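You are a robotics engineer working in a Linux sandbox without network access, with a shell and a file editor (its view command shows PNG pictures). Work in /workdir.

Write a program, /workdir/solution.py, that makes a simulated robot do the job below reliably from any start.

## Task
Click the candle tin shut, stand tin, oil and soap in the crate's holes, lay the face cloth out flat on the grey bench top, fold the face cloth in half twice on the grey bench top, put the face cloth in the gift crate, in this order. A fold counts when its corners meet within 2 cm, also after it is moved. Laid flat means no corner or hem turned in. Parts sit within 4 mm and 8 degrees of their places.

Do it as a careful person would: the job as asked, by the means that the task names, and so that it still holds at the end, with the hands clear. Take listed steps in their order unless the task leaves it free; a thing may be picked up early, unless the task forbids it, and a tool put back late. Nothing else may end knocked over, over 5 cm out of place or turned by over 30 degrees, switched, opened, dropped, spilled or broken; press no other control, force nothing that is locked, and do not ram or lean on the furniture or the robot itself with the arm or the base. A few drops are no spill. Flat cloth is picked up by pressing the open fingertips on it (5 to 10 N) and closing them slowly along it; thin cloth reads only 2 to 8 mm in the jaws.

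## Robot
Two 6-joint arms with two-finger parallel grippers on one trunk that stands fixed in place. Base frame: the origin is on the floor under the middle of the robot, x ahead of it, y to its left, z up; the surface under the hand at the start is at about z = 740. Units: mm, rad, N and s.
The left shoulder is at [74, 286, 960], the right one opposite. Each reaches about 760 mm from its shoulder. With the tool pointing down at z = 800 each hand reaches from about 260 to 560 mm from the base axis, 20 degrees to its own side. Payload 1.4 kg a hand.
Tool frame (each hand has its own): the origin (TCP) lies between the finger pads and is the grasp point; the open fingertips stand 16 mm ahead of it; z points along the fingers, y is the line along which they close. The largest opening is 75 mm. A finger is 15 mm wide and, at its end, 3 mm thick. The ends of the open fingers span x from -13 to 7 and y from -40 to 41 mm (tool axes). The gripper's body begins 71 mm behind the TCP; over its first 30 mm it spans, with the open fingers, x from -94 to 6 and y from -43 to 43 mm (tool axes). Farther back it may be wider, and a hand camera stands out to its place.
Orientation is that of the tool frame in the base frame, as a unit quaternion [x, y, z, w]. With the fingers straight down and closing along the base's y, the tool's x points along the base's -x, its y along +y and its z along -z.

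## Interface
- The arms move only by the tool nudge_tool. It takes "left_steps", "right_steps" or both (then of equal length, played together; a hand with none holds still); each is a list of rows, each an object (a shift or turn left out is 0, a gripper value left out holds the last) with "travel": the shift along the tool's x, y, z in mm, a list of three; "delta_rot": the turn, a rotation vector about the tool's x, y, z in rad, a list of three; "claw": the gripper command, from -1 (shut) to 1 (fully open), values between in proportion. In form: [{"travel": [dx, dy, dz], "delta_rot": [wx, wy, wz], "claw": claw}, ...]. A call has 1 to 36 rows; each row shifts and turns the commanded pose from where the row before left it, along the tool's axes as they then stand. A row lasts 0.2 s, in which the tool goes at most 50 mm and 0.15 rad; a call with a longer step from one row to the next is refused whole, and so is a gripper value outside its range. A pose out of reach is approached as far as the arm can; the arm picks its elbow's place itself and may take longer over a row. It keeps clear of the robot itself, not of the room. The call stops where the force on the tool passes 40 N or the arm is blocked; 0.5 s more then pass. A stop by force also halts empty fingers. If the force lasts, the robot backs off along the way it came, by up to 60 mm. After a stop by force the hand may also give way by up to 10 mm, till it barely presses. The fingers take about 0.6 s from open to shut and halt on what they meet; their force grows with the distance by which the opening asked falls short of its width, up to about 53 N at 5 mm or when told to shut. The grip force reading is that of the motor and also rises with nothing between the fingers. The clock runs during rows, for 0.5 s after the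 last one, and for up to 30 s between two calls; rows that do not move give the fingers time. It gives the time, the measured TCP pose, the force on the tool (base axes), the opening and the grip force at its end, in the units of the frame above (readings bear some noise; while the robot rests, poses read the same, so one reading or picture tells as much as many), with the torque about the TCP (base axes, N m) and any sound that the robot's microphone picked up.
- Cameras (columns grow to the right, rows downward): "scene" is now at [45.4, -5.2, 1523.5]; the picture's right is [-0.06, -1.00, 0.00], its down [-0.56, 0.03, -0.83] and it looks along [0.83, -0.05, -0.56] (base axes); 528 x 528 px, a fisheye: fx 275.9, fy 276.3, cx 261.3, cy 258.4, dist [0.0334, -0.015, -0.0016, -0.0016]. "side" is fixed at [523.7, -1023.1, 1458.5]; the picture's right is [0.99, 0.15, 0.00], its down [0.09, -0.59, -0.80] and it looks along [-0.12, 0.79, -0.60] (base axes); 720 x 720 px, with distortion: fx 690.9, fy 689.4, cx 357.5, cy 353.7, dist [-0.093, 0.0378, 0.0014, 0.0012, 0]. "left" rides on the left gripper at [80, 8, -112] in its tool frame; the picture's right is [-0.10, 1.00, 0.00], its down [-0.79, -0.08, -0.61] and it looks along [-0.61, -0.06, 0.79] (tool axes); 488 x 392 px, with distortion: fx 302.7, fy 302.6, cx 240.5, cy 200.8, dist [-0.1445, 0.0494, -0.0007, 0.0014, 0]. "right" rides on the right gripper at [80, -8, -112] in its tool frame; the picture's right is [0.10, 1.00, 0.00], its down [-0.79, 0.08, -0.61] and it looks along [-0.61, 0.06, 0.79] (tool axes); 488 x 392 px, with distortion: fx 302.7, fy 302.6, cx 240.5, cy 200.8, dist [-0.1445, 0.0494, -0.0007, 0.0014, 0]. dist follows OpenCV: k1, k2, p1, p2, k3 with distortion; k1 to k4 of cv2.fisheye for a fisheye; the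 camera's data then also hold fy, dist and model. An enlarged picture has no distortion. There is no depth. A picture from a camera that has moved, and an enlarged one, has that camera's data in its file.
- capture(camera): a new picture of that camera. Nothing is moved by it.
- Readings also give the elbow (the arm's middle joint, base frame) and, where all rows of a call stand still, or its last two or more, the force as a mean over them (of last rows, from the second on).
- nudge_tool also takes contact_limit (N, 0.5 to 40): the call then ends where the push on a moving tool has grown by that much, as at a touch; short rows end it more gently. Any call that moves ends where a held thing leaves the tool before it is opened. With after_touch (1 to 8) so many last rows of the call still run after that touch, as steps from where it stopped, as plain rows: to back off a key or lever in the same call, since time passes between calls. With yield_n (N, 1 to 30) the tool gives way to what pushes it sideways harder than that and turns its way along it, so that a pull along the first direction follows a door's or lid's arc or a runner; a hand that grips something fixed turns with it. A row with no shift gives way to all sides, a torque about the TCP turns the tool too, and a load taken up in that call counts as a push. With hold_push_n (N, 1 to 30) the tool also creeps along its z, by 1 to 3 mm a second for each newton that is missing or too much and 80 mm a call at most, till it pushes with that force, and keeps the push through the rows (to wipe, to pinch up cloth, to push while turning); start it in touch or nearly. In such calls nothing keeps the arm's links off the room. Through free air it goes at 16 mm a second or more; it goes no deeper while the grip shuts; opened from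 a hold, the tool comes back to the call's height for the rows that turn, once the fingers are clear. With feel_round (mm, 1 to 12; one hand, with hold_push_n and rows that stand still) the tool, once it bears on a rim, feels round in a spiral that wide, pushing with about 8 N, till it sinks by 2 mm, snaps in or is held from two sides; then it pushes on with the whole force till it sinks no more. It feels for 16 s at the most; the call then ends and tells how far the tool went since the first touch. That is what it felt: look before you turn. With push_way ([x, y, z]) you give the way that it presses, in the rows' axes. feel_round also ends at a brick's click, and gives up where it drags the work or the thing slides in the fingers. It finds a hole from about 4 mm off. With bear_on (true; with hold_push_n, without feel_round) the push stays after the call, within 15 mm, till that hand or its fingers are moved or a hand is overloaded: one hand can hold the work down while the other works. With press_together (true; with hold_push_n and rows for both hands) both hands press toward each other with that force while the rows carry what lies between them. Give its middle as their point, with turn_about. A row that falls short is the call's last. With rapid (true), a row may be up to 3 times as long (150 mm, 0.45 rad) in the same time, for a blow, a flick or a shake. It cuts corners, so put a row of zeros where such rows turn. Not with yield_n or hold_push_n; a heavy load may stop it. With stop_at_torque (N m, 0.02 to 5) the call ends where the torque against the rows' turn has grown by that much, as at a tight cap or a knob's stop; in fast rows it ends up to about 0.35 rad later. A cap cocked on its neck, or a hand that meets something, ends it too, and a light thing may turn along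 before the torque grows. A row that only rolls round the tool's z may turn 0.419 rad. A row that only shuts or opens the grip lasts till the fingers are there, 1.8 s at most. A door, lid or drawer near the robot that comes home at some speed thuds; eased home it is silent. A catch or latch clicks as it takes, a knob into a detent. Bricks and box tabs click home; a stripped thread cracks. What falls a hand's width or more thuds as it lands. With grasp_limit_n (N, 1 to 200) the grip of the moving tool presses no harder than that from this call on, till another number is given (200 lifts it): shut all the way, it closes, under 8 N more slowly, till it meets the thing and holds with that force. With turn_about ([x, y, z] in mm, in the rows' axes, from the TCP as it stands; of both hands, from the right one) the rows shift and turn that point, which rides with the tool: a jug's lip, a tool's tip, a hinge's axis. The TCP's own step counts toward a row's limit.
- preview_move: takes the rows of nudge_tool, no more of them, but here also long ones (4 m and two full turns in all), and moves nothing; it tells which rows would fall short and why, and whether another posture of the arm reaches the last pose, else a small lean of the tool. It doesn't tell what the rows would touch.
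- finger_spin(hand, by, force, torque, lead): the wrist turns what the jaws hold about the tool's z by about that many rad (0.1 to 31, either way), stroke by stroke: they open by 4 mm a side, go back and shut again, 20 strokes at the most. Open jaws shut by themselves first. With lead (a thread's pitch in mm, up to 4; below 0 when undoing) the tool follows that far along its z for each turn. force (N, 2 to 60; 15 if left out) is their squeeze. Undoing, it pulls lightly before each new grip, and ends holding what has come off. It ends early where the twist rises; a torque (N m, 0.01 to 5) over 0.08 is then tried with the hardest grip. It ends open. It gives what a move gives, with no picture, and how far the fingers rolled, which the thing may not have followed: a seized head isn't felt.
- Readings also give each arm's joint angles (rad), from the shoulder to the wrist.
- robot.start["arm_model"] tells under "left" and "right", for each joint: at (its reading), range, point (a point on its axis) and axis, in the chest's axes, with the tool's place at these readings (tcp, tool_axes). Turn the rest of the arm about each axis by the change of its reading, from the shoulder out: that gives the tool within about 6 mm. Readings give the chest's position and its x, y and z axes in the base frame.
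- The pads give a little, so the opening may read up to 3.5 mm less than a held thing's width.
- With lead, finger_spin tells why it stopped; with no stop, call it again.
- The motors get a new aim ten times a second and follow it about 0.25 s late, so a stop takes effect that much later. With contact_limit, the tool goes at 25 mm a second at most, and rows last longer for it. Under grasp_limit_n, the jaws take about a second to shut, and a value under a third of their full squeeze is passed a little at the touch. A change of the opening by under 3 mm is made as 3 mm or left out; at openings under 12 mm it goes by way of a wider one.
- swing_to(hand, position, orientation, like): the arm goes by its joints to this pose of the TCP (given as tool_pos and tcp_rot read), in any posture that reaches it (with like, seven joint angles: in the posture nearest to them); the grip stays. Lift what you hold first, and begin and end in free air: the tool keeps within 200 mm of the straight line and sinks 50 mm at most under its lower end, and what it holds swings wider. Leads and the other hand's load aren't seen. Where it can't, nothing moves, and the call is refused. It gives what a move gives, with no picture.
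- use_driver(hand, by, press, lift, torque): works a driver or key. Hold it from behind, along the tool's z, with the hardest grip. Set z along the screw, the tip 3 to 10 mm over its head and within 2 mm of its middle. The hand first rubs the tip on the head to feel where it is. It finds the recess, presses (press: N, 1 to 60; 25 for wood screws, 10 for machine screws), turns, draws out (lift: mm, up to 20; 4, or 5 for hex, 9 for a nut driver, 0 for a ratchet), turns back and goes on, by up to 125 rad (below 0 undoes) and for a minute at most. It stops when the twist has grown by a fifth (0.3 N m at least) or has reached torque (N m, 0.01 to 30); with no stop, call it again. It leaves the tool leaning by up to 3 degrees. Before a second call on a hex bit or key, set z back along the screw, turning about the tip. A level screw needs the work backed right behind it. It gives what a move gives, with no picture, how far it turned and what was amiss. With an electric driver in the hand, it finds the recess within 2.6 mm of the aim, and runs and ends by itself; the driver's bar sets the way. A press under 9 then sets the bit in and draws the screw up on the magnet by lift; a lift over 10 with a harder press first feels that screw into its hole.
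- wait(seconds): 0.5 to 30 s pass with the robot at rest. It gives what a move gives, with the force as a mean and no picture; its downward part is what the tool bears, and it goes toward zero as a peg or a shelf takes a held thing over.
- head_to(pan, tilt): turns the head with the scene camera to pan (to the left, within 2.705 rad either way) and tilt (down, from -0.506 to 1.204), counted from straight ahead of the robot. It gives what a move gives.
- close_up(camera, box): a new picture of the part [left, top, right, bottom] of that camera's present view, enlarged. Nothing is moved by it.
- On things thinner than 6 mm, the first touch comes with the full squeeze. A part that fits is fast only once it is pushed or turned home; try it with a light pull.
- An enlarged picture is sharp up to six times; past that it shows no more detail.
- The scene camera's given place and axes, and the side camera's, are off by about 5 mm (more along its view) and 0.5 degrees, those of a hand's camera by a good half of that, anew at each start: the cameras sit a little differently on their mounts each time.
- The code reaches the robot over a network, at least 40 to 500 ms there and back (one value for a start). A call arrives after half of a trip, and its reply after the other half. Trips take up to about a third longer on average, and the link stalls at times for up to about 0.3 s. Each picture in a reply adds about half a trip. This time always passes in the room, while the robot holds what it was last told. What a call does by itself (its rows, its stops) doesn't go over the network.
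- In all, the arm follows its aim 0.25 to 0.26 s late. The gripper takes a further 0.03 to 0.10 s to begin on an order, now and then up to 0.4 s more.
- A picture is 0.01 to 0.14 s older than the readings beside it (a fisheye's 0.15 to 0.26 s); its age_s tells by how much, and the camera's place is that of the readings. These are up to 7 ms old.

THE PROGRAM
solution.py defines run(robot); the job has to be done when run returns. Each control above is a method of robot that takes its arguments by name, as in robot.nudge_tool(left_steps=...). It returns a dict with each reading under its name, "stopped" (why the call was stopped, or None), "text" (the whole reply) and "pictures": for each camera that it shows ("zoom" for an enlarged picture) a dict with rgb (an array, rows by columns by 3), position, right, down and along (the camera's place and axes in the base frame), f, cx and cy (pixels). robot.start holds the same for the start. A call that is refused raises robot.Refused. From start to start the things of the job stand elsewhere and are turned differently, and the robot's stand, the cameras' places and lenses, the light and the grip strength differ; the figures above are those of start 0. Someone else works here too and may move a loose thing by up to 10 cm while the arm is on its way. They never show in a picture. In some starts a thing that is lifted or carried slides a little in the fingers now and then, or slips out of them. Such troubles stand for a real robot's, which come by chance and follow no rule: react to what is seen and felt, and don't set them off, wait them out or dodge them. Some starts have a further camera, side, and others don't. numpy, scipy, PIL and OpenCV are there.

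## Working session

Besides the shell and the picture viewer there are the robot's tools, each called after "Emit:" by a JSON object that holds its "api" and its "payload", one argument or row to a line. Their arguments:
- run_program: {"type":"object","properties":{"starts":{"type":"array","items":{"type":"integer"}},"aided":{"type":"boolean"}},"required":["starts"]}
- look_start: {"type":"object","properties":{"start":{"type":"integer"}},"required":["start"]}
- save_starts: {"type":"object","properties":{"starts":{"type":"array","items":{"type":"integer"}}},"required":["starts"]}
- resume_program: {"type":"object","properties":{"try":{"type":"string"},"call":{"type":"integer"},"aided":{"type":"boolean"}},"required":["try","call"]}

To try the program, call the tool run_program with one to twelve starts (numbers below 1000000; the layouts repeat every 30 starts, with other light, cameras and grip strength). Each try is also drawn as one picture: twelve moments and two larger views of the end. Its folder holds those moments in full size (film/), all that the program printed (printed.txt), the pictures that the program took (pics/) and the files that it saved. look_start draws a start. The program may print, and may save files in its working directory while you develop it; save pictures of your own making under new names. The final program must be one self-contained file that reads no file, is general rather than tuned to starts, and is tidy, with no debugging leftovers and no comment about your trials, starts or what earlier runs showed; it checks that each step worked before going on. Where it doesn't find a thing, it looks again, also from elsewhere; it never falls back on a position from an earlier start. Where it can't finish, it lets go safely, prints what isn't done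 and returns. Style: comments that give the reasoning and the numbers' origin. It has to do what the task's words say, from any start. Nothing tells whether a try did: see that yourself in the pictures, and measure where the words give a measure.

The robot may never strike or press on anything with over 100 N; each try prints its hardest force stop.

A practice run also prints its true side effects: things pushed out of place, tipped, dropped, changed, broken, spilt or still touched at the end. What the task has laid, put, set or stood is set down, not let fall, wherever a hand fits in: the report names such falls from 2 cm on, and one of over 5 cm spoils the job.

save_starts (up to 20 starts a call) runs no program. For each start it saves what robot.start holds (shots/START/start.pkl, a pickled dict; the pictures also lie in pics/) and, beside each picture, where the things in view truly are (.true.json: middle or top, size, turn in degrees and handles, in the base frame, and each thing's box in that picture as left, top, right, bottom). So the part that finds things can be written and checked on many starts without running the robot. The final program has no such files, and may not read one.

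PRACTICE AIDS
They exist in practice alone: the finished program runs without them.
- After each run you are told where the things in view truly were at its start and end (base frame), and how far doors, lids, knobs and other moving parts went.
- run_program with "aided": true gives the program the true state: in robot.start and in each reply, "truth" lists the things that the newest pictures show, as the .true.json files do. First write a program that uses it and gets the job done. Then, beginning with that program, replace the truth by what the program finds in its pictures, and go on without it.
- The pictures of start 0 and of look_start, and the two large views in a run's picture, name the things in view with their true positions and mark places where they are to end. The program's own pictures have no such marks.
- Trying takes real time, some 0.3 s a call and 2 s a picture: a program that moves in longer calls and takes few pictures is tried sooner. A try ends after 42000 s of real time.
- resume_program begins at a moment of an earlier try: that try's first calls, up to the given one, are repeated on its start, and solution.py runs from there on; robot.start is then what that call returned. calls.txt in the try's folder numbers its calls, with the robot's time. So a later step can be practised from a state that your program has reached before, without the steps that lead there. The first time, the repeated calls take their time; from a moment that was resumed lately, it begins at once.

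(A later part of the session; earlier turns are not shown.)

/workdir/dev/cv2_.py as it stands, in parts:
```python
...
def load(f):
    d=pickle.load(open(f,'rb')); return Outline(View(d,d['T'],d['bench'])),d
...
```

```bash
cd /workdir && cat src/60_cloth_moves.py src/65_cloth_work.py
```

```text
# ------------------------------------------------------ carrying the cloth
# Most work on the cloth is one kind of move: pinch it, lift it, and draw it down onto a site.
# The pinches ride in a frame whose x points from them to the cloth's body.

# Its place in that frame, at the start and once the cloth hangs, the hand's possible orientations
# in it (each with a cost), and the opening to begin with: 30 mm gathers one layer, 60 mm all.
Pinch = namedtuple("Pinch", "at spread grips opening")
Hold = namedtuple("Hold", "pinch R")
HOVER = 75.0
GRIPPED = 1.2                       # empty jaws read under 1 mm, cloth 2 mm or more
QUARTER = np.pi / 2


def closing_along(line, cost=0.0):
    return [(tool(line + QUARTER), cost), (tool(line - QUARTER), cost)]


def fingertips(T):
    return T[..., :3, 3] + FINGERTIP * T[..., :3, 2]


def reaching(arm, tips, R, free=1.0, swing=0.0, step=0.04):
    """Poses with the fingertips at `tips`, swung outward from the orientation R as the reach needs
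    (else by `swing`), and their cost, which is infinite out of reach. Unless `free`, the jaws stay level."""
    hinge, jaws = at_height(heading(bearing(tips - arm_base(arm.side)) - np.pi / 2), 0), R[..., 1]
    level = jaws * (jaws * hinge).sum(-1, keepdims=True)
    swings = np.arange(-0.32, 1.3, step)
    R = rotmat(unit(level + np.asarray(free)[..., None] * (hinge - level))[..., None, :] * swings[:, None]) @ R[..., None, :, :]
    T = pose(tips[..., None, :] - FINGERTIP * R[..., 2] + 6 * abs(R[..., 2:, 0]) * UP, R)      # the tip is 12 mm wide
    lowest = apply(T, [(100, 0, -105), (-94, 45, -56), (-94, -45, -56)])[..., 2].min(-1)     # camera and body
    cost = np.where((arm.slack(T) > 0.1) & (lowest > TABLE + 18), abs(swings - np.asarray(swing)[..., None]), np.inf)
    return np.take_along_axis(T, cost.argmin(-1)[..., None, None, None], -3)[..., 0, :, :], cost.min(-1)


def stations(frame, rows):
    """Poses from rows of x, height, yaw and the angle by which the fingers point towards +x."""
    x, height, yaw, over = np.array([tuple(row) + (0, 0)[:4 - len(row)] for row in rows], float).T
    return frame[..., None, :, :] @ pose(np.c_[x, 0 * x, height], turn(2, yaw) @ turn(1, -over))


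def holding(arm, frames, at, R, free=1.0, swing=0.0, step=0.04):
    """The poses and costs of a hand that rides in the frames."""
    tips = (frames @ np.concatenate([at_height(at, 0), np.ones(np.shape(at)[:-1] + (1,))], -1)[..., None])[..., :3, 0]
    swing = swing * np.minimum((tips[..., 2] - TABLE) / 250, 1)
    return reaching(arm, tips, frames[..., :3, :3] @ R, free, swing, step)


def downward(arms):
    """Straight down in the tools' axes, as a way to push. Two hands share one."""
    return unit(-sum(arm.T[2, :3] for arm in arms)).tolist()


def free_sites(rig, footprint, run, count=900):
    """Frames on the bench in which the points of `footprint` lie on it, clear of its edges, of
    the things and of the robot's shoulder plate, which would hide them. `run` are points that the
    hanging cloth passes."""
    rng, n = np.random.default_rng(2), 40000
    sites = rig.bench @ pose(at_height(rng.uniform(-BENCH, BENCH, (n, 2)), 0), turn(2, rng.uniform(-np.pi, np.pi, n)))
    sites = sites[np.min([norm(sites[:, :2, 3] - arm_base(side)[:2]) for side in (1, -1)], 0) < 720]
    for points, edge in ((footprint, 14), (run, -25)):
        sites = sites[(BENCH - abs(apply(inv(rig.bench) @ sites, at_height(points, 0))[..., :2])).min((1, 2)) > edge]
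    for points, plate in ((footprint, 45), (run, 25)):
        spots = apply(sites, at_height(np.vstack([points, along_loop(np.array(points, float), 30)[0]]), 10))
        sites = sites[((distance(spots + 120 * UP, OWN_BODY) > plate)
                       & (distance(spots, rig.things() + [rig.wall()]) > 22)).all(-1)]
    return sites[:count]


class Carry:
    """A planned move of the cloth: which hand holds where, and the poses that it goes through."""

    def __init__(self, rig, holds, start, lift, site, lay, swing):
        keys = np.concatenate([stations(start, [(0, 8)] + lift), stations(site, lay)])
        pieces = [between(A, B, int(rows_needed(A, B, 22)) + 1) for A, B in zip(keys, keys[1:])]
        self.frames, self.top = np.concatenate(pieces), sum(map(len, pieces[:len(lift) + 1]))
        self.rig, self.holds, self.start, self.site = rig, holds, start, site
        progress = np.clip(np.arange(len(self.frames)) / self.top, 0, 1)[:, None]
        free = np.maximum.accumulate(np.clip((self.frames[:, 2, 3] - TABLE - 15) / 60, 0, 1))
        self.tracks, self.down, self.feasible = {}, {}, True
        for arm, (pinch, R) in holds.items():
            at = pinch.at + progress ** 3 * np.subtract(pinch.spread, pinch.at)
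            self.tracks[arm], cost = holding(arm, self.frames, at, R, free, swing)
            # Hands that lean towards each other come in from their own sides.
            at = pinch.at - np.outer([40, 15, 0], R[:2, 2])
            self.down[arm], reach = holding(arm, stations(start, [(0, HOVER), (0, 35), (0, 0)]), at, R,
                                            np.array([1, 0.3, 0]))
            self.feasible &= np.isfinite(cost.sum() + reach.sum())

    def clear(self):
        """Whether the arms keep clear of everything but the bench."""
        rig = self.rig
        ways = {arm: np.concatenate([self.down[arm], self.tracks[arm][::2], self.tracks[arm][-1:]]) for arm in self.holds}
        for arm, way in ways.items():
            other, solids = rig.other(arm), rig.things() + [rig.wall()]
            beside = ways.get(other, np.broadcast_to(other.rest, way.shape))
            for part, opening in ((slice(3), self.holds[arm].pinch.opening), (slice(3, None), 36.0)):
                if rig.room(arm, way[part], opening, beside[part], solids).min() < 7:
                    return False
        return True

    def pinch(self):
        """Presses the open fingertips on the cloth and closes them along it, as the task says.
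        A miss is tried again, a little wider and firmer."""
        rig, arms = self.rig, list(self.holds)
        for attempt in range(3):
            opening = min(self.holds[arms[0]].pinch.opening + 5 * attempt, WIDE_OPEN)
            push = dict(hold_push_n=(8 if opening < 50 else 9) + attempt)
            rig.move({arm: [self.down[arm][1], shifted(self.down[arm][2], UP * (5 + opening / 7))] for arm in arms},
                     16, opening)
            settle = [None] * 5
            for _ in range(4):      # cloth that slips under a fingertip may end the call early
                claws = [claw_for(w) for w in np.arange(max(arm.opening for arm in arms) - 5, 8, -5)] + [-1, None]
                if not rig.still(arms, settle + claws, push_way=downward(arms), **push)["stopped"]:
                    break
                settle = []
            for arm in arms:  #D
                log("pinch", attempt, opening, arm.name, fmt(arm.T), "off", fingertips(arm.T) - fingertips(self.down[arm][2]), "w", arm.opening, arm.force)  #D
            arms = [arm for arm in arms if arm.opening < GRIPPED]
            if not arms:
                return
            rig.move({arm: shifted(arm.T, UP * 15) for arm in arms}, 10)
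        raise Trouble("the cloth could not be pinched")

    def follow(self, first, last):
        """Goes along a part of the tracks; after a stop, on from the nearest pose. Cloth that one
        hand loses early is put back, so that it keeps its shape."""
        for _ in range(4):
            stopped = self.rig.move({arm: track[first:last] for arm, track in self.tracks.items()}, 30)
            first += np.argmin(sum(norm(track[first:last, :3, 3] - arm.T[:3, 3]) for arm, track in self.tracks.items()))
            lost = [arm.opening < GRIPPED for arm in self.holds]
            if any(lost) and first < self.top:
                self.rig.move({arm: track[first::-1] for arm, track in self.tracks.items()}, 30)
            if all(lost) or any(lost) and first < self.top:
                raise Trouble("the cloth slipped out")
            if not stopped:
                return
        raise Trouble("the cloth could not be carried on")

    def let_go(self, drift=0.0, opening=36.0):
        """Opens the fingers while they drift apart, which draws out what the pinches had gathered."""
        rig, tracks = self.rig, {}
        for arm, (pinch, R) in self.holds.items():
            outward = unit(arm.T[:3, 3] - rig.other(arm).T[:3, 3]) * (1, 1, 0) * (len(self.holds) - 1)
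            open_at = shifted(arm.T, outward * drift + UP * abs(arm.T[2, 1]) * opening / 2)
            hover, cost = reaching(arm, fingertips(open_at) + UP * HOVER + 20 * outward, arm.T[:3, :3])
            clear = shifted(open_at, UP * 20)
            tracks[arm] = np.concatenate([between(arm.T, open_at, 5), [open_at], between(open_at, clear, 2),
                                          between(clear, hover if cost < 0.5 else clear, 5)])
        rig.play(tracks, [claw_for(w) for w in np.linspace(max(arm.opening for arm in tracks) + 5, opening, 5)])

    def run(self, drift=0.0):
        self.rig.travel({arm: down[0] for arm, down in self.down.items()}, max(h.pinch.opening for h in self.holds.values()))
        try:
            self.pinch()
            trace(self.rig, "pinched")  #D
            self.follow(0, 5)       # a poor pinch fails on the first centimetres
            self.follow(5, len(self.frames))
            trace(self.rig, "laid")  #D
        finally:
            self.let_go(drift)


def plan_carry(rig, start, pinches, lift, sites, costs, lay, swing=0.0):
    """The cheapest clear Carry, or None. `lift` is its way up from the frame `start`, `lay` its way
    down onto one of the sites, each of which has a cost of its own."""
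    near, far = stations(start, [(0, 0), lift[-1]]), stations(sites, [lay[0], lay[-1]])
    plans = []
    for arms in permutations(rig.arms, len(pinches)):
        choices = []
        for arm, pinch in zip(arms, pinches):
            options = []
            for R, penalty in pinch.grips:
                first = holding(arm, near, pinch.at, R, np.array([0, 1]), swing)[1]
                if np.isfinite(first.sum()):
                    last = holding(arm, far, pinch.spread, R, 1.0, swing, 0.16)[1]
                    options.append((Hold(pinch, R), penalty + first[0] + last @ (0.3, 1)))
            choices.append(options)
        for chosen in product(*choices):
            total = costs + sum(cost for _, cost in chosen)
            if len(arms) == 2:      # the left hand stays on the left, or nearly
                left = np.sign(arms[0].side * pinches[0].at[1])
                across = np.minimum(left * sites[:, 1, 1], left * start[1, 1])
                total = total + np.where(across < -0.35, np.inf, np.maximum(-across, 0))
            best = np.argsort(total)[:np.isfinite(total).sum()]
            plans += [(total[i], dict(zip(arms, [hold for hold, _ in chosen])), sites[i])
                      for i in best[[k * k for k in range(10) if k * k < len(best)]]]
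    for total, holds, site in sorted(plans, key=lambda plan: plan[0])[:60]:
        carry = Carry(rig, holds, start, lift, site, lay, swing)
        if carry.feasible and carry.clear():
            carry.cost = total
            return carry


def cheapest(plans):
    return min(filter(None, plans), key=lambda carry: carry.cost, default=None)


def stroke(rig, spot, by, level, push=2.5):
    """Slides the top layer, which lies `level` above the bench, with the tips of the shut fingers."""
    tips = at_height([spot, spot, spot + by, spot + by], TABLE + level + np.array([55, 3, 3, 55]))
    plans = []
    for arm, swerve in product(rig.arms, np.arange(-1.6, 1.7, 0.4)):
        way, cost = reaching(arm, tips, tool(bearing(tips[0] - arm_base(arm.side)) + swerve))
        if np.isfinite(cost.sum()) and rig.room(arm, way, 0.0, rig.other(arm).rest, rig.things() + [rig.wall()]).min() > 4:
            plans.append((cost[1] + 0.1 * abs(swerve) + norm(arm.T[:3, 3] - tips[0]) / 3000, arm, way))
    if not plans:
        raise Trouble("no hand can stroke the cloth there")
    _, arm, way = min(plans, key=lambda plan: plan[0])
    rig.travel({arm: way[0]}, 0.0)
    rig.move({arm: way[1]}, 16)
    end = shifted(arm.T, at_height(by, 0))
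    track = np.concatenate([[arm.T] * 4, between(arm.T, end, int(norm(by) / 4) + 2), [end]])
    rig.play({arm: track}, hold_push_n=push, push_way=downward([arm]))
    log("stroke", arm.name, "by", by, "went", fingertips(arm.T) - tips[1], arm.force)  #D
    rig.move({arm: [shifted(arm.T, UP * 15), way[3]]}, 15)


# ---------------------------------------------------- laying the cloth flat
SQUARE = [(-15, -150), (285, -150), (285, 150), (-15, 150)]        # the flat cloth, from its held hem
FACING = 0.65       # leaning by this much, two hands can pinch 90 mm apart with their bodies clear


def pair_costs(rig, frames, half, grips):
    """What it costs the two hands to pinch `half` mm to the left and right of each frame."""
    return sum(np.min([holding(arm, frames, (0, half * arm.side), R, 0.0, 0.0, 0.16)[1] for R, _ in grips(arm.side)], 0)
               for arm in rig.arms) + np.where(frames[:, 0, 0] > -0.2, 0, np.inf)


def flat_sites(rig):
    """Places for the flat cloth, and their costs. The hands can only make the second fold side by
    side, so for the first they should stand more or less one behind the other."""
    sites = free_sites(rig, SQUARE, [(350, -150), (350, 150)], 3000)
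    frames = [sites @ pose([135, 0, 0], turn(2, k * QUARTER)) for k in range(4)]
    costs = np.min([pair_costs(rig, F, 132, lambda side: closing_along(0)) + 1.5 * abs(F[:, 0, 0]) ** 3 for F in frames], 0)
    costs += norm(frames[0][:, :2, 3] - (420, 0)) / 400
    best = np.argsort(costs)[:min(np.isfinite(costs).sum(), 700)]
    if not len(best):
        raise Trouble("there is no room on the bench for the cloth within both hands' reach")
    return sites[best], costs[best]


def corner_spot(corner, hem, reach):
    """Where to pinch a corner, next to its edge `hem`, with fingertips that stand within `reach`."""
    inward = np.array([-hem[1], hem[0]]) * (1 if hem is corner.first else -1)
    if corner.angle < 1.1:          # a narrow tip is simply taken between the fingers
        return corner.xy + (reach + 8) * hem + 12 * inward
    return corner.xy + reach * (hem / np.tan(min(corner.angle, 2.0) / 2) + inward)


def hem_pairs(outline):
    """Pairs of corners with what may be a hem between them, each with its merit. One of them may
    be turned under: that still opens the cloth far enough to show a better hem."""
    pairs = []
    for a, b in permutations(outline.corners, 2):
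        length, edge = norm(b.xy - a.xy), outline.edge(a.index, b.index)
        bow = abs(cross2(edge - a.xy, unit(b.xy - a.xy))).max()
        if CLOTH - 90 < length < CLOTH + 15 and bow < 38:
            merit = np.clip(sorted((a.merit, b.merit)), -1, 2.5) @ (0.6, 0.4)
            pairs.append((merit - bow / 25 - max(CLOTH - 15 - length, 0) / 50, a, b))
    return pairs


def plan_hem_lay(rig, outline, a, b, sites, costs, across=0.2):
    """Both hands take a hem by its corners, let the cloth hang and draw it out over the bench."""
    opening = 38.0 if outline.area > 0.8 * CLOTH ** 2 else 33.0
    spots = [corner_spot(a, a.first, opening / 2 + 5), corner_spot(b, b.second, opening / 2 + 5)]
    start = standing(np.mean(spots, 0), bearing(spots[1] - spots[0]) + QUARTER)
    half = norm(spots[1] - spots[0]) / 2
    # The ridge that a pinch raises takes some cloth; wrinkles in the hem give some back.
    wide = half - 8 + np.clip((CLOTH - norm(b.xy - a.xy)) / 2, 0, 6)
    grips = closing_along(0) + closing_along(QUARTER, across)       # it buckles badly on the bias
    pinches = [Pinch((0, side * half), (0, side * wide), grips, opening) for side in (1, -1)]
    # The hands travel farther than they sink, so that the cloth is drawn taut behind them.
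    lay = [(320, 330), (320, 280), (285, 215), (220, 150), (150, 90), (80, 40), (30, 14), (0, 2)]
    return plan_carry(rig, start, pinches, [(5, 40), (60, 180), (90, 320)],
                      sites, costs + 0.5 * (sites[:, 0, 0] > 0), lay, 0.6)


def plan_corner_lay(rig, corner, home, askew):
    """One hand lets the cloth hang from a corner. Drawn out sideways from there it lies doubled
    along its diagonal, as a triangle with two hems free."""
    inward = unit(corner.first + corner.second)
    start = standing(corner.xy + 29 * inward, bearing(inward))
    grips = closing_along(QUARTER, askew) + closing_along(QUARTER / 2, 0.5) + closing_along(-QUARTER / 2, 0.5)
    plans = []
    for side in (1, -1):        # the side of the track on which the triangle's apex comes to lie
        sites = free_sites(rig, [(-20, 0), (255, 125 * side), (385, -135 * side)], [(440, -70), (440, 70)], 3000)
        costs = norm(apply(sites, [(200, 0, 0)])[:, 0, :2] - home) / 100 + 1 - side * sites[:, :2, 1] @ unit(home)
        best, yaw = np.argsort(costs)[:200], -side * QUARTER
        lay = [(420, 410, yaw), (420, 350, yaw), (330, 220, yaw), (220, 110, 0.9 * yaw), (100, 35, 0.7 * yaw), (0, 8, 0.5 * yaw)]
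        plans.append(plan_carry(rig, start, [Pinch((0, 0), (0, 0), grips, 36.0)],
                                [(5, 40), (60, 200), (100, 400)], sites[best], costs[best], lay))
    return cheapest(plans)


def smooth_corners(rig, outline):
    """Strokes the ends of the shortest hem apart, where pinches have left it wrinkled."""
    k = np.argmin(outline.sides)
    points = np.roll(outline.rim[outline.quad], -k, 0)
    for corner, other, beyond in (points[[0, 1, 3]], points[[1, 0, 2]]):
        out = unit(corner - other)
        stroke(rig, corner - 14 * out + 12 * unit(beyond - corner), out * ((CLOTH - outline.sides[k]) / 2 + 4), LAYER)


def lay_flat(rig, rng):
    """Lays the cloth out again and again until it is seen to lie flat: by a hem if one shows, else
    by a corner. A little chance in the choice keeps it from repeating a move that leads nowhere."""
    sites, costs = flat_sites(rig)
    home, last, stuck, area = apply(sites[0], (135, 0, 0))[:2], np.zeros(2), 0, 0.0
    smoothed = missed = False
    for _ in range(16):
        outline = look_at_cloth(rig)
        if outline.lies_flat():
            return outline
        budget()  #D
        smoothed = not smoothed and outline.lies_flat(40)
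        stuck = stuck + 1 if abs(outline.area - area) < 0.08 * CLOTH ** 2 else 0
        area, carry = outline.area, None
        try:
            if smoothed:
                smooth_corners(rig, outline)
                continue
            pairs = [(merit + rng.normal(0, 0.1 + 0.2 * min(stuck, 2)), a, b) for merit, a, b in hem_pairs(outline)]
            for merit, a, b in sorted(pairs, key=lambda pair: -pair[0])[:4]:
                if carry is None and merit > -1.3 and (stuck < 2 or area > 0.8 * CLOTH ** 2):
                    carry = plan_hem_lay(rig, outline, a, b, sites, costs, rng.choice(DEBUG.get("across", [0.2])))
                    log("hem", a.xy, b.xy, merit, bool(carry))  #D
            # Hung from any point, the cloth's lowest point is a real corner: so the far end comes next.
            for corner in sorted(outline.corners, key=lambda c: rng.normal(0, 0.2) - c.merit + 2 * (norm(c.xy - last) < 60))[:5]:
                if carry is None:
                    carry, stuck = plan_corner_lay(rig, corner, home, 1.0 * missed), 0
                    log("corner", corner.xy, corner.merit, bool(carry))  #D
            if carry is None:
                break
            log_carry(carry)  #D
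            carry.run(14.0)
            last, missed = carry.site[:2, 3], False
        except Trouble as trouble:
            log("trouble", trouble)  #D
            missed = not missed
    raise Trouble("the cloth would not lie flat")


# -------------------------------------------------------- folding the cloth
# Lifted along its middle, the cloth hangs in two equal halves; drawn down, it lies folded.

def middle_of(edge):
    return edge[np.argmin(abs(norm(edge - edge[0]) - norm(edge - edge[-1])))]


def facing(side):
    return [(tool(-side * QUARTER, FACING), 0.0)]


def fold_lay(level, over):
    """The way down. The fingers lean over at its end, as the fold does that they hold."""
    return [(190, 175), (185, 145), (150, 105, 0, 0.3 * over), (100, 50 + level, 0, 0.7 * over),
            (50, 18 + level, 0, over), (0, level, 0, over)]


def plan_first_fold(rig, outline, over=0.4):
    sites = free_sites(rig, [(-20, -150), (150, -150), (150, 150), (-20, 150)], [(200, -150), (200, 150)], 2000)
    middles = [sites @ pose([66, 0, 0], turn(2, yaw)) for yaw in (QUARTER, -QUARTER)]
    costs = np.min([3 * pair_costs(rig, F, 46, facing) + np.where(F[:, 0, 0] > 0.8, 1 - F[:, 0, 0], np.inf) for F in middles], 0)
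    costs += norm(middles[0][:, :2, 3] - (410, 0)) / 300
    best, plans = np.argsort(costs)[:300], []
    for k in range(4):
        P, Q = middle_of(outline.edges[k]), middle_of(outline.edges[k - 2])
        half = norm(P - Q) / 2 - 16
        pinches = [Pinch((0, y * half), (0, y * half), closing_along(0), 38.0) for y in (1, -1)]
        plans.append(plan_carry(rig, standing((P + Q) / 2, bearing(P - Q) - QUARTER), pinches, [(0, 60), (0, 175)],
                                sites[best], costs[best], fold_lay(15, over)))
    return cheapest(plans)


def plan_second_fold(rig, outline, open_way, over=0.4, opening=56.0):
    k = np.argmax([(middle_of(edge) - outline.centre) @ open_way for edge in outline.edges])
    P, Q = middle_of(outline.edges[k]), middle_of(outline.edges[k - 2])
    P, Q = P + 20 * unit(Q - P), Q + 30 * unit(P - Q)       # the first fold is stiff, so farther from that
    half, start = norm(P - Q) / 2, standing((P + Q) / 2, wrap(bearing(P - Q) - QUARTER, np.pi))
    sites = free_sites(rig, [(-20, -85), (155, -85), (155, 85), (-20, 85)], [(200, -85), (200, 85)], 4000)
    sites = sites[sites[:, 0, 0] > 0.8]
    sites = np.concatenate([sites, sites @ pose([135, 0, 0], turn(2, np.pi))])
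    costs = norm(apply(sites, [(70, 0, 0)])[:, 0, :2] - (420, 0)) / 200 + 1 - abs(sites[:, 0, 0])
    best = np.argsort(costs)[:300]
    pinches = [Pinch((0, y * half), (0, y * half), facing(y), opening) for y in (1, -1)]
    return cheapest(plan_carry(rig, start @ pose(0 * UP, turn(2, yaw)), pinches, [(0, 60), (0, 175)],
                               sites[best], costs[best], fold_lay(22, over)) for yaw in (0, np.pi))
```

```bash
cd /workdir && cat dev/debug.py dev/build.py dev/c7.py dev/c6.py dev/t2.py dev/mock.py
```

```text
# ---- development only
import os, pickle, time, traceback
np.set_printoptions(precision=1, suppress=True, linewidth=190)
DEBUG = {'n': 0, 'rig': None, 'show': True, 'dir': '.', 'ims': None}
def now():
    return DEBUG['rig'].time if DEBUG['rig'] is not None else 0.0
def log(*a):
    line = '%6.1f ' % now() + ' '.join('%.2f' % x if isinstance(x, (float, np.floating)) else str(x) for x in a)
    if DEBUG['rig'] is None: print(line)
    else: open('log.txt', 'a').write(line + '\n')
def save_image(im, name):
    DEBUG['n'] += 1
    if DEBUG['ims'] is not None: DEBUG['ims'].append(im); return
    os.makedirs(DEBUG['dir'] + '/dbg', exist_ok=True)
    cv2.imwrite('%s/dbg/%03d_%s.jpg' % (DEBUG['dir'], DEBUG['n'], name.replace(' ', '_')), im[..., ::-1], [cv2.IMWRITE_JPEG_QUALITY, 90])
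def show(view, points, name, note=''):
    if not DEBUG['show']: return
    im = view.rgb.astype(np.uint8).copy()
    for p in np.clip(view.pixels(points), -1e4, 1e4).reshape(-1, 2): cv2.circle(im, (int(p[0] * 8), int(p[1] * 8)), 5, (0, 255, 255), -1, cv2.LINE_AA, 3)
    cv2.putText(im, '%s %s t=%.0f' % (name, '%.2f' % note if isinstance(note, (float, np.floating)) else note, now()), (4, 14), 0, 0.45, (255, 255, 0), 1, cv2.LINE_AA)
    save_image(im, name)
def fmt(T):
    return '%s %s' % (T[:3, 3], np.degrees(tool_angles(T[:3, :3])) if T[2, 2] < 0.2 else np.degrees([yaw_of(T), lean_of(T)]))
def true_thing(T, name):
    for t in T or []:
        if t['name'].endswith(name) and 'centre' in t: return t
STATE = None
class Counted:
    def __init__(s, r): s._r = r; s.start = r.start; s.Refused = r.Refused; s.n = STATE['n'] if STATE else 0
    def __getattr__(s, k):
        f = getattr(s._r, k)
        def g(**kw):
            s.n += 1; return f(**kw)
        return g
def all_things(): return {t.name: t for t in (CRATE, LID, OPEN_TIN, TIN, OIL, SOAP)}
def checkpoint(rig, tag, **extra):
    """Call right after a call that gives readings."""
    if not hasattr(rig.robot, 'n'): return
    hp = dict(rig.head_picture); hp['rgb'] = np.zeros((1, 1, 3), np.uint8)
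    S = dict(n=rig.robot.n, arms=[dict(a.__dict__, held=a.held.name if a.held else None) for a in rig.arms], head_error=rig.head_error, bench=rig.bench,
             places={k.name: v for k, v in rig.places.items()}, cloth=rig.cloth, head_picture=hp, extra=extra, time=rig.time,
             more={k: v for k, v in rig.__dict__.items() if k in ('crate_home',)})
    pickle.dump(S, open('state_%s.pkl' % tag, 'wb')); log('CHECKPOINT', tag, 'call', rig.robot.n)
def restore(robot):
    rig = Rig.__new__(Rig); S = STATE; rig.robot = robot; rig.arms = []
    for d in S['arms']:
        a = Arm.__new__(Arm); a.__dict__.update(d); a.held = all_things().get(d['held']); rig.arms.append(a)
    rig.head_error, rig.bench, rig.cloth, rig.head_picture, rig.time = S['head_error'], S['bench'], S['cloth'], S['head_picture'], S['time']
    rig.head_picture['rgb'] = np.zeros((528, 528, 3), np.uint8); rig.__dict__.update(S.get('more', {}))
    rig.places = {all_things()[k]: v for k, v in S['places'].items()}; rig.truth = None; rig.start = robot.start; DEBUG['rig'] = rig
    rig.__dict__.update(S['extra'].get('attrs', {}))
    return rig
SIDE_CAM = {}
def side_shot(rig, point, half, name='side'):
    if 'pic' not in SIDE_CAM: SIDE_CAM['pic'] = rig.picture('side')
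    v = View(SIDE_CAM['pic'], camera_pose(SIDE_CAM['pic']))
    pic = rig.picture('side', v.box(np.asarray(point, float), half)); show(View(pic, camera_pose(pic)), np.zeros((0, 3)), 's_' + name)
def gauge(rig):
    if 'tc' not in DEBUG: DEBUG['tc'] = STATE['extra'].get('tc') if STATE else true_thing(rig.start.get('truth'), 'crate')
    tc = true_thing(rig.truth, 'crate') or DEBUG['tc']
    return rig.places[CRATE] @ inv(standing(tc['centre'], np.radians(tc['yaw']))) if tc else np.eye(4)
def true_corners(rig):
    t = true_thing(rig.truth, 'cloth')
    return apply(gauge(rig), t['own_corners']) if t else np.zeros((0, 3))
def trace(rig, tag):
    log(tag, [a.opening for a in rig.arms], np.round(true_corners(rig) - [0, 0, 740]).astype(int).tolist())
def draw_outline(o, size=390, C=(), note=''):
    half = max(norm(o.rim - o.centre).max() + 15, 130); cell = 2 * half / size
    im, grid = plan_view(o.view, o.view.rgb, o.centre, half, cell, TABLE + 3); im = np.ascontiguousarray(im[::-1, ::-1]).astype(np.uint8)
    P = lambda p: tuple(int(v) for v in (o.centre + half - np.asarray(p)[:2])[::-1] / cell)
    for p in o.rim[::2]: cv2.circle(im, P(p), 0, (0, 255, 255))
    for c in o.corners:
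        if c.merit < -1.5: continue
        cv2.line(im, P(c.xy), P(c.xy + 20 * c.first), (0, 255, 0)); cv2.line(im, P(c.xy), P(c.xy + 20 * c.second), (0, 255, 0))
        q = np.clip(P(c.xy - 6 * (c.first + c.second)), (0, 10), size - 30); cv2.putText(im, '%.1f' % c.merit, tuple(map(int, q)), 0, .5, (255, 255, 255), 1, cv2.LINE_AA)
    for p in C: cv2.circle(im, P(p), 3, (0, 0, 255), -1)
    cv2.putText(im, note, (4, size - 6), 0, .55, (255, 255, 0), 1, cv2.LINE_AA)
    return im
def show_cloth(rig, o):
    C = true_corners(rig); t = true_thing(rig.truth, 'cloth') or {}
    log('CLOTH area %.2f' % (o.area / CLOTH ** 2), 'sides', o.sides.round(), 'true', t.get('lies_open'), norm(C - np.roll(C, -1, 0))[:4].round(), t.get('top_z'))
    save_image(draw_outline(o, 390, C, 't=%.0f a=%.2f' % (now(), o.area / CLOTH ** 2)), 'cloth')
    v = o.view; pickle.dump(dict(rgb=v.rgb.astype(np.uint8), f=v.focal[0], cx=v.centre[0] + .5, cy=v.centre[1] + .5, T=v.T, bench=rig.bench, crate=rig.places[CRATE], C=C, truth=t), open('dbg/%03d_cloth.pkl' % DEBUG['n'], 'wb'))
def variant(tag):
    """A number of its own for each of several tries that run at once."""
    os.makedirs('/workdir/dev/locks', exist_ok=True)
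    for k in range(1000):
        try: os.mkdir('/workdir/dev/locks/%s_%d' % (tag, k)); return k
        except FileExistsError: pass
WALL0 = time.time()
def wall(): return time.time() - WALL0
class Timeout(BaseException): pass
def budget():
    if wall() > DEBUG.get('wall', 1e9): raise Timeout()
def log_carry(c):
    log('carry', [(a.name, np.degrees(tool_angles(h.R))[:2].round().tolist()) for a, h in c.holds.items()], fmt(c.start), '->', fmt(c.site), c.cost, 'rows', len(c.frames))
import sys,glob,re
final='--final' in sys.argv
src=''.join(open(f).read() for f in sorted(glob.glob('/workdir/src/*.py')))
if final:
    src=''.join(l for l in src.splitlines(True) if not l.rstrip().endswith('#D'))
else:
    src+='\n'+open('/workdir/dev/debug.py').read()
    for f in sys.argv[1:]:
        if f.endswith('.pkl'): src+='\nSTATE=pickle.loads(%r)\n'%open(f,'rb').read()
        elif not f.startswith('--'): src+='\n'+open(f).read()
if not final and '\ndef run(' in src:
    src+='''
_run = run
def run(robot):
    try: _run(Counted(robot))
    except Timeout: log("TIMEOUT")
    except Exception:
        log(traceback.format_exc()); print('CRASH', ' | '.join(l.strip() for l in traceback.format_exc().splitlines()[-7:] if '~~' not in l and '^^' not in l))
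'''
out='/workdir/dev/sol.py' if '--lib' in sys.argv else '/workdir/solution.py'
open(out,'w').write(src.rstrip()+'\n'); compile(src,out,'exec'); print(out,len(src.splitlines()),'lines')
def place_items(rig):
    G=gauge(rig)
    for n,th in (('candle tin',OPEN_TIN),('bottle',OIL),('cube',SOAP),('lid',LID)):
        t=true_thing(rig.start['truth'],n)
        if t: rig.places[th]=G@standing(t['centre'],np.radians(t['yaw']))
def cp(rig,tag,**kw): rig.park(); rig.note(rig.robot.wait(seconds=.5)); gauge(rig); checkpoint(rig,tag,tc=DEBUG['tc'],**kw)
def ints(a): return np.round(a).astype(int).tolist()
def stack(rig,order,axes):
    C=true_corners(rig)[order]; P=(C[:,:2]-C[:,:2].mean(0))@np.array(axes).T
    return ints(np.c_[P,C[:,2]-740]),'SPREAD %.0f'%norm(P[:,None]-P).max()
def plan_shift(rig,o,axes,kind,over):
    end,side=axes; mids=[middle_of(e) for e in o.edges]; mid=lambda w:mids[np.argmax([(m-o.centre)@w for m in mids])]
    Q=o.rim[o.quad]; corner=Q[np.argmax(Q@(end+side))]; L=125; grips=closing_along(QUARTER)
    if kind==0: p=mid(-end); way=unit(mid(end)-p); p=p+8*way; grips=closing_along(0)
    if kind==1: p=mid(end); way=unit(mid(-end)-p); p=p+24*way
    if kind==2: p=mid(side); way=unit(mid(-side)-p); p=p+24*way
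    if kind==3: way=unit(o.centre-corner); p=corner+48*way; L=150
    if kind==4: p=mid(-side); way=unit(mid(side)-p); p=p+8*way; grips=closing_along(0)
    sites=free_sites(rig,[(-40,-100),(170,-100),(170,100),(-40,100)],[(180,-85),(180,85)],3000)
    costs=norm(apply(sites,[(70,0,0)])[:,0,:2]-(410,0))/100; b=np.argsort(costs)[:200]
    lay=[(L,L+60),(L-3,L+20),(.76*L,.88*L,0,.3*over),(.48*L,.56*L,0,.7*over),(.2*L,40,0,over),(0,22,0,over)]
    return plan_carry(rig,standing(p,bearing(way)),[Pinch((0,0),(0,0),grips,60.)],[(5,50),(40,130),(60,L+70)],sites[b],costs[b],lay)
def folds(rig,o,rng,n):
    over=rng.choice([.2,.4,.6]); c=plan_first_fold(rig,o,over); log_carry(c)
    x=apply(inv(c.start),true_corners(rig)); pairs=[sorted(np.nonzero(x[:,1]*s>0)[0],key=lambda i:x[i,0]) for s in (1,-1)]   # bottom, top
    c.run(); way=c.site[:2,0]; o=look_at_cloth(rig)
    def miss(): C=true_corners(rig); return [ints((C[t]-C[b])@c.site[:3,:3]) for b,t in pairs]
    log('RES1 over',over,miss()); push=rng.choice([1.5,3.])
    for rnd in range(2):
        for (b,t),s in zip(pairs,(1,-1)):
            C=true_corners(rig); by=(C[b]-C[t])[:2]
            if norm(by)>5:
                stroke(rig,C[t,:2]-20*way-20*s*c.site[:2,1],by,2*LAYER,push); D=true_corners(rig)-C
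                log('RESS push',push,'asked',ints(by@c.site[:2,:2]),'top',ints(D[t]@c.site[:3,:3]),'bottom',ints(D[b]@c.site[:3,:3]),'miss',miss())
    o=look_at_cloth(rig); cp(rig,'half%d'%n,way=way,pairs=pairs); budget()
    over=rng.choice([0,.4,.8]); c=plan_second_fold(rig,o,way,over); log_carry(c)
    x=apply(inv(c.start),true_corners(rig)); lo,hi=sorted(pairs,key=lambda p:x[p[0],0]); order=[lo[1],lo[0],hi[0],hi[1]]
    R=(c.site@inv(c.start))[:2,:2]; axes=[c.site[:2,0],c.site[:2,1]*np.sign(c.start[:2,1]@way)]
    before=miss(); c.run(); o=look_at_cloth(rig); log('RES2 over',over,'was',before,*stack(rig,order,axes)); cp(rig,'quarter%d'%n,axes=axes,order=order)
    for kind in rng.permutation(5)[:3]:
        budget(); C=true_corners(rig)[order][:,:2]; spread=norm(C[:,None]-C).max()
        if spread>45: break
        if spread>14:
            k=np.argmax(norm(C-C.mean(0))); by=np.delete(C,k,0).mean(0)-C[k]; inward=-unit(axes[0]+axes[1])
            if k==3 or by@inward>0:
                stroke(rig,C[k]+(25 if k==3 else 8)*inward,by,LAYER*(k+1),push); o=look_at_cloth(rig); log('RESQ push',push,'layer',k,'asked',ints(np.array(axes)@by),*stack(rig,order,axes))
        over=rng.choice([0,.6]) if kind in (0,4) else 0.; c=plan_shift(rig,o,axes,kind,over)
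        if not c: log('no shift plan',kind); continue
        log_carry(c); c.run(); axes=[(c.site@inv(c.start))[:2,:2]@a for a in axes]; o=look_at_cloth(rig); log('RES3 kind',kind,'over',over,*stack(rig,order,axes))
def run(robot):
    DEBUG['wall']=4200; DEBUG['across']=[-.3,.5]
    rig=Rig(robot); survey(rig); place_items(rig); cp(rig,'cal'); rng=np.random.default_rng(variant('c7'))
    for n in range(4):
        o=lay_flat(rig,rng); cp(rig,'flat%d'%n); budget()
        try: folds(rig,o,rng,n)
        except Exception: log(traceback.format_exc())
def place_items(rig):
    G=gauge(rig)
    for n,th in (('candle tin',OPEN_TIN),('bottle',OIL),('cube',SOAP),('lid',LID)):
        t=true_thing(rig.start['truth'],n)
        if t: rig.places[th]=G@standing(t['centre'],np.radians(t['yaw']))
def cp(rig,tag): rig.park(); rig.note(rig.robot.wait(seconds=.5)); gauge(rig); checkpoint(rig,tag,tc=DEBUG['tc'])
def arc_mid(e): return e[len(e)//2]
def fold_mid(rig,o,over,off=0):
    sites=free_sites(rig,[(-20,-150),(150,-150),(150,150),(-20,150)],[(200,-150),(200,150)],3000)
    costs=norm(apply(sites,[(70,0,0)])[:,0,:2]-o.centre)/200+1-abs(sites[:,0,0]); b=np.argsort(costs)[:300]; plans=[]
    for k in (0,1):
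        P,Q=arc_mid(o.edges[k]),arc_mid(o.edges[k+2]); half=norm(P-Q)/2-16
        for s in (1,-1):
            start=standing((P+Q)/2,bearing(s*(P-Q))+QUARTER)@pose([off,0,0])
            lay=[(190,175),(185,145),(150,105,0,.3*over),(100,62,0,.7*over),(50,34,0,over),(0,18,0,over)]
            plans.append(plan_carry(rig,start,[Pinch((0,y*half),[(0,0)],36.) for y in (1,-1)],[(0,half),(0,-half)],[(0,60),(0,175)],sites[b],costs[b]+(sites[b,0,0]<0),lay))
    return min(filter(None,plans),key=lambda c:c.cost,default=None)
def fold_flip(rig,o,over,short):
    plans=[]; C=o.rim[o.quad]
    for k in range(4):
        a,b,c,d=np.roll(C,-k,0); inset=24; half=norm(b-a)/2-15
        start=standing((a+b)/2,bearing(b-a)+QUARTER)@pose([inset,0,0]); site=standing((c+d)/2,bearing(c-d)+QUARTER)@pose([-inset-short,0,0])
        w=norm(c-d)/2-15
        plans.append(plan_carry(rig,start,[Pinch((0,y*half),[(0,0)],34.) for y in (1,-1)],[(0,w),(0,-w)],[(15,40),(60,80),(125,100)],site[None],np.zeros(1),[(-60,80,0,-.5*over),(-20,45,0,-over),(0,18,0,-over)]))
    return min(filter(None,plans),key=lambda c:c.cost,default=None)
def strip(o,open_way):
    """corners: open side a0,a1 and nose side n0,n1"""
    k=np.argmax([(arc_mid(e)-o.centre)@open_way for e in o.edges]); C=np.roll(o.rim[o.quad],-k,0); return C[0],C[1],C[3],C[2]
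def fold2_flip(rig,o,open_way,f,over,short,opening=54.):
    a0,a1,n0,n1=strip(o,open_way); plans=[]
    for (p,q),(r,s) in (((a0,n0),(a1,n1)),((a1,n1),(a0,n0))):
        way=bearing(r+s-p-q); inset=opening/2+7
        yaw=lambda u:way+wrap(bearing(u)+QUARTER-way,np.pi)
        start=standing(p+f*(q-p),yaw(q-p))@pose([inset,0,0]); site=standing(r+f*norm(q-p)*unit(s-r),yaw(s-r))@pose([-inset-short,0,0])
        plans.append(plan_carry(rig,start,[Pinch((0,0),[(0,0)],opening)],[(0,0)],[(15,45),(55,85),(110,105)],site[None],np.zeros(1),[(-55,85,0,-.5*over),(-20,55,0,-over),(0,32,0,-over)]))
    return min(filter(None,plans),key=lambda c:c.cost,default=None)
def fold2_mid(rig,o,open_way,f,over):
    a0,a1,n0,n1=strip(o,open_way); plans=[]
    sites=free_sites(rig,[(-20,-90),(160,-90),(160,90),(-20,90)],[(200,-90),(200,90)],3000); costs=norm(apply(sites,[(70,0,0)])[:,0,:2]-o.centre)/200; b=np.argsort(costs)[:300]
    for s in (1,-1):
        start=standing(((1-f)*(a0+a1)+f*(n0+n1))/2,bearing(s*(a1+n1-a0-n0)))
        lay=[(190,175),(185,145),(150,105,0,.3*over),(100,65,0,.7*over),(50,38,0,over),(0,24,0,over)]
        plans.append(plan_carry(rig,start,[Pinch((0,0),[(0,0)],60.)],[(0,0)],[(0,60),(0,175)],sites[b],costs[b],lay))
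    return min(filter(None,plans),key=lambda c:c.cost,default=None)
def miss1(rig,site,way):
    C=apply(inv(standing(site[:2,3],bearing(way))),true_corners(rig)); C=C[np.argsort(C[:,1])]; out=[]
    for P in (C[:2],C[2:]): out.append((P[np.argmax(P[:,2])]-P[np.argmin(P[:,2])]).round().astype(int).tolist())
    return out
def miss2(rig,site):
    C=apply(inv(site),true_corners(rig)); C=C[np.argsort(C[:,2])]; C[:,:2]-=C[:,:2].mean(0)
    return C.round().astype(int).tolist(),'SPREAD %.0f'%norm(C[:,None,:2]-C[:,:2]).max()
def run(robot):
    if STATE: rig=restore(robot); rig.note(robot.wait(seconds=.5))
    else: rig=Rig(robot); survey(rig); place_items(rig); cp(rig,'cal')
    v=int(DEBUG['tc']['centre'][0]+DEBUG['tc']['centre'][1]) if 'tc' in DEBUG else 0; rng=np.random.default_rng(1)
    for n in range(1):
        o=lay_flat(rig,rng); cp(rig,'flat%d'%n)
        if (v+n)%2: c=fold_mid(rig,o,.8); tag='mid'
        else: c=fold_flip(rig,o,0,0); tag='flip'
        c.run(); way=c.site[:2,0]; o=look_at_cloth(rig); log('RES1',tag,fmt(c.site),miss1(rig,c.site,way)); cp(rig,'half%d'%n)
        k=(v//2+n)%3; c=fold2_mid(rig,o,way,.5,.8) if k==2 else fold2_flip(rig,o,way,(.5,.3)[k],.6,0)
        c.run(opening=54) if 0 else c.run(); o=look_at_cloth(rig); log('RES2',k,fmt(c.site),*miss2(rig,c.site)); cp(rig,'quarter%d'%n)
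exec(open('/workdir/dev/mock.py').read())
class Fake(Outline):
    def __init__(s,P):
        P=np.asarray(P)[:,:2]; P=P if cross2(P[1]-P[0],P[2]-P[1])>0 else P[::-1]; s.rim=along_loop(P,2.)[0]; s.centre=P.mean(0); s.area=abs(cross2(P,np.roll(P,-1,0)).sum())/2
import sys
items=len(sys.argv)>2
for s in eval(sys.argv[1]):
    rig,l=mock_rig(s,items); t=[time.time()]; out=[]
    def step(c,name):
        t.append(time.time()); out.append('%s %s(%.1fs)'%(name,'%.1f@%d,%d/%d'%(c.cost,*c.site[:2,3],np.degrees(yaw_of(c.site))) if c else None,t[-1]-t[-2]))
        if not c: raise Trouble('')
        rig.travel({a:d[0] for a,d in c.down.items()},40.)
        for a in c.holds: a.read=reaching(a,fingertips(c.tracks[a][-1])+UP*70,c.tracks[a][-1][:3,:3])[0]
        rig.park(); t.append(time.time()); out.append('[%.1f]'%(t[-1]-t[-2])); return c
    def play(tracks,claws=None,**k):
        for a,tr in tracks.items(): a.read=tr[-1]
    rig.play=play
    try:
        sites,costs=flat_sites(rig); home=apply(sites[0],(135,0,0))[:2]
        C=np.array(l['cloth']['own_corners']); d=bearing(np.array(l['cloth']['centre'])-C[2])
        c=step(plan_corner_lay(rig,Corner(C[2,:2],heading(d-.78),heading(d+.78),1.57,1,0),home,0),'corner')
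        side=1 if abs(wrap(yaw_of(c.frames[-1])-yaw_of(c.site)+.78))<.1 else -1
        P=apply(c.site,at_height([(-20,0),(255,125*side),(385,-135*side)],0))[:,:2]; P=P[::-1] if side==1 else P
        K=[Corner(P[i],unit(P[(i+1)%3]-P[i]),unit(P[i-1]-P[i]),[.8,1.57,.8][i],1,0) for i in range(3)]
        c=step(cheapest(plan_hem_lay(rig,Fake(P),K[i],K[i+1],sites,costs) for i in ((0,1) if side==1 else (1,0))),'hem')
        c=step(plan_first_fold(rig,Fake(apply(c.site,at_height(SQUARE,0)))),'f1')
        c=step(plan_second_fold(rig,Fake(apply(c.site,at_height([(-12,-148),(135,-148),(135,148),(-12,148)],0))),c.site[:2,0]),'f2')
    except Trouble as e: out.append('TROUBLE %s'%e)
    print(s,*out,flush=True)
__name__='x'
exec(open('/workdir/dev/layouts.py').read())
def mock_rig(s,items=False):
    S=pickle.load(open(f'/workdir/shots/{s}/start.pkl','rb'))
    class R: start=S
    rig=Rig(R); DEBUG['rig']=None; l=layout(s); rig.bench=l['bench']
    rig.places={k:v for k,v in l.items() if isinstance(k,Thing) and (items or k is CRATE)}
    if not items:
        for th in (TIN,OIL,SOAP): rig.places[th]=l[CRATE]@pose([*HOLES[th.name],5])
    for a in rig.arms: a.read=a.rest
    return rig,l
```

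```bash
cd /workdir && ls runs | tr '\n' ' ' | cut -c1-1500; echo; grep -l "RES1 flip\|RES2 [01]" runs/*/log.txt | while read f; do echo == $f; grep -B6 "RES1 flip\|RES2 [01]" $f | cut -c1-220; done | head -80; ls runs/021_start7; python3 -c "
import pickle,glob
for f in sorted(glob.glob('runs/021_start7/dbg/*cloth.pkl'))[2:7]:
    print(f, pickle.load(open(f,'rb'))['truth'])
"
```

```text
003_start0 004_start20 004_start3 004_start7 005_start14 005_start3 005_start5 006_start1 006_start12 006_start18 006_start19 006_start2 006_start24 006_start27 006_start28 006_start6 006_start9 007_start0 007_start8 008_start0 008_start8 009_start0 009_start19 009_start8 009_start9 010_start3 010_start4 010_start5 011_start3 012_start3 013_start4 014_start4 015_start4 016_start4 017_start4 018_start10 018_start14 018_start20 018_start21 018_start3 018_start4 018_start6 018_start7 019_start7 020_start7 021_start10 021_start14 021_start16 021_start17 021_start20 021_start22 021_start34 021_start37 021_start4 021_start40 021_start6 021_start7 

== runs/018_start6/log.txt
 398.7 CHECKPOINT half0 call 163
 414.8 pinch left [ 452.4 -125.9  760.2] [-10.   26.8   0.7] off [6.1 0.1 3.4] w 7.90 [-0.9  0.1 10.9]
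 415.9 pinched [7.6, 36.0] [[491, -156, 3], [480, -143, 10], [524, 115, 15], [530, 110, 4]]
 418.9 lifted [6.8, 36.0] [[500, 26, 58], [495, 38, 74], [523, 115, 16], [530, 110, 4]]
 420.6 laid [6.5, 36.0] [[509, 72, 36], [504, 88, 34], [524, 116, 13], [530, 111, 4]]
 429.3 CLOTH area 0.30 sides [162. 160. 166. 124.] true 0.29 [21. 39.  9. 25.] 779.00
 429.3 RES2 1 [484.9 104.8 740. ] [84.4  0. ] [[24, 8, 3], [-18, -5, 4], [7, -4, 8], [-13, 0, 9]] SPREAD 44
== runs/018_start7/log.txt
 243.7    stop: stopped in row 3 (left hand): the force on the tool changed by as much as was asked; the commanded pose now lies on the row's line, as far along as the tool got []
 254.1 pinch left [496.2 -33.2 760. ] [ 4.2 19.3  0.3] off [ 2.9 -0.8  3. ] w 7.90 [ 1.5 -1.6 11.2]
 255.3 pinched [7.7, 35.8] [[514, 227, 3], [540, -44, 3], [532, -47, 10], [505, 219, 10]]
 258.6 lifted [7.3, 35.8] [[514, 227, 3], [514, 142, 61], [509, 138, 77], [505, 219, 10]]
 260.5 laid [7.2, 35.8] [[515, 227, 3], [513, 179, 26], [506, 183, 36], [506, 220, 11]]
 269.7 CLOTH area 0.29 sides [161. 130. 162. 143.] true 0.28 [19. 35. 34. 12.] 787.00
 269.7 RES2 1 [473.1 199.8 740. ] [97.9  0. ] [[-5, -6, 3], [22, 7, 3], [-11, 3, 8], [-5, -4, 22]] SPREAD 33
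calls.txt
dbg
film
film.png
log.txt
pics
printed.txt
solution.py
state_cal.pkl
state_flat0.pkl
state_flat1.pkl
state_half0.pkl
state_quarter0.pkl
runs/021_start7/dbg/017_cloth.pkl {'name': 'face cloth', 'centre': [419.0, 143.0, 743.0], 'corners': [[543.0, -29.0, 743.0], [591.0, 263.0, 743.0], [300.0, 315.0, 743.0], [253.0, 22.0, 744.0]], 'top_z': 748.0, 'own_corners': [[300.0, 315.0, 743.0], [253.0, 22.0, 744.0], [543.0, -29.0, 743.0], [591.0, 263.0, 743.0]], 'lies_open': 1.0}
runs/021_start7/dbg/018_cloth.pkl {'name': 'face cloth', 'centre': [442.0, 40.0, 747.0], 'corners': [[317.0, -66.0, 750.0], [605.0, 35.0, 743.0], [558.0, 152.0, 754.0], [281.0, 61.0, 743.0]], 'top_z': 762.0, 'own_corners': [[600.0, 49.0, 743.0], [319.0, -41.0, 743.0], [317.0, -66.0, 750.0], [599.0, 24.0, 751.0]], 'lies_open': 0.49}
runs/021_start7/dbg/019_cloth.pkl {'name': 'face cloth', 'centre': [444.0, 54.0, 748.0], 'corners': [[330.0, -63.0, 743.0], [600.0, 53.0, 755.0], [545.0, 176.0, 754.0], [284.0, 66.0, 743.0]], 'top_z': 763.0, 'own_corners': [[591.0, 89.0, 743.0], [323.0, -9.0, 743.0], [330.0, -63.0, 743.0], [600.0, 53.0, 755.0]], 'lies_open': 0.48}
runs/021_start7/dbg/020_cloth.pkl {'name': 'face cloth', 'centre': [432.0, -16.0, 753.0], 'corners': [[401.0, -110.0, 767.0], [536.0, -27.0, 744.0], [454.0, 81.0, 772.0], [334.0, 11.0, 752.0]], 'top_z': 785.0, 'own_corners': [[536.0, -27.0, 744.0], [529.0, -40.0, 746.0], [519.0, -49.0, 743.0], [519.0, -48.0, 760.0]], 'lies_open': 0.28}
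runs/021_start7/dbg/021_cloth.pkl {'name': 'face cloth', 'centre': [429.0, -19.0, 753.0], 'corners': [[393.0, -111.0, 767.0], [533.0, -38.0, 744.0], [460.0, 76.0, 773.0], [333.0, 14.0, 751.0]], 'top_z': 785.0, 'own_corners': [[533.0, -38.0, 744.0], [524.0, -51.0, 745.0], [514.0, -58.0, 743.0], [514.0, -59.0, 761.0]], 'lies_open': 0.28}
```

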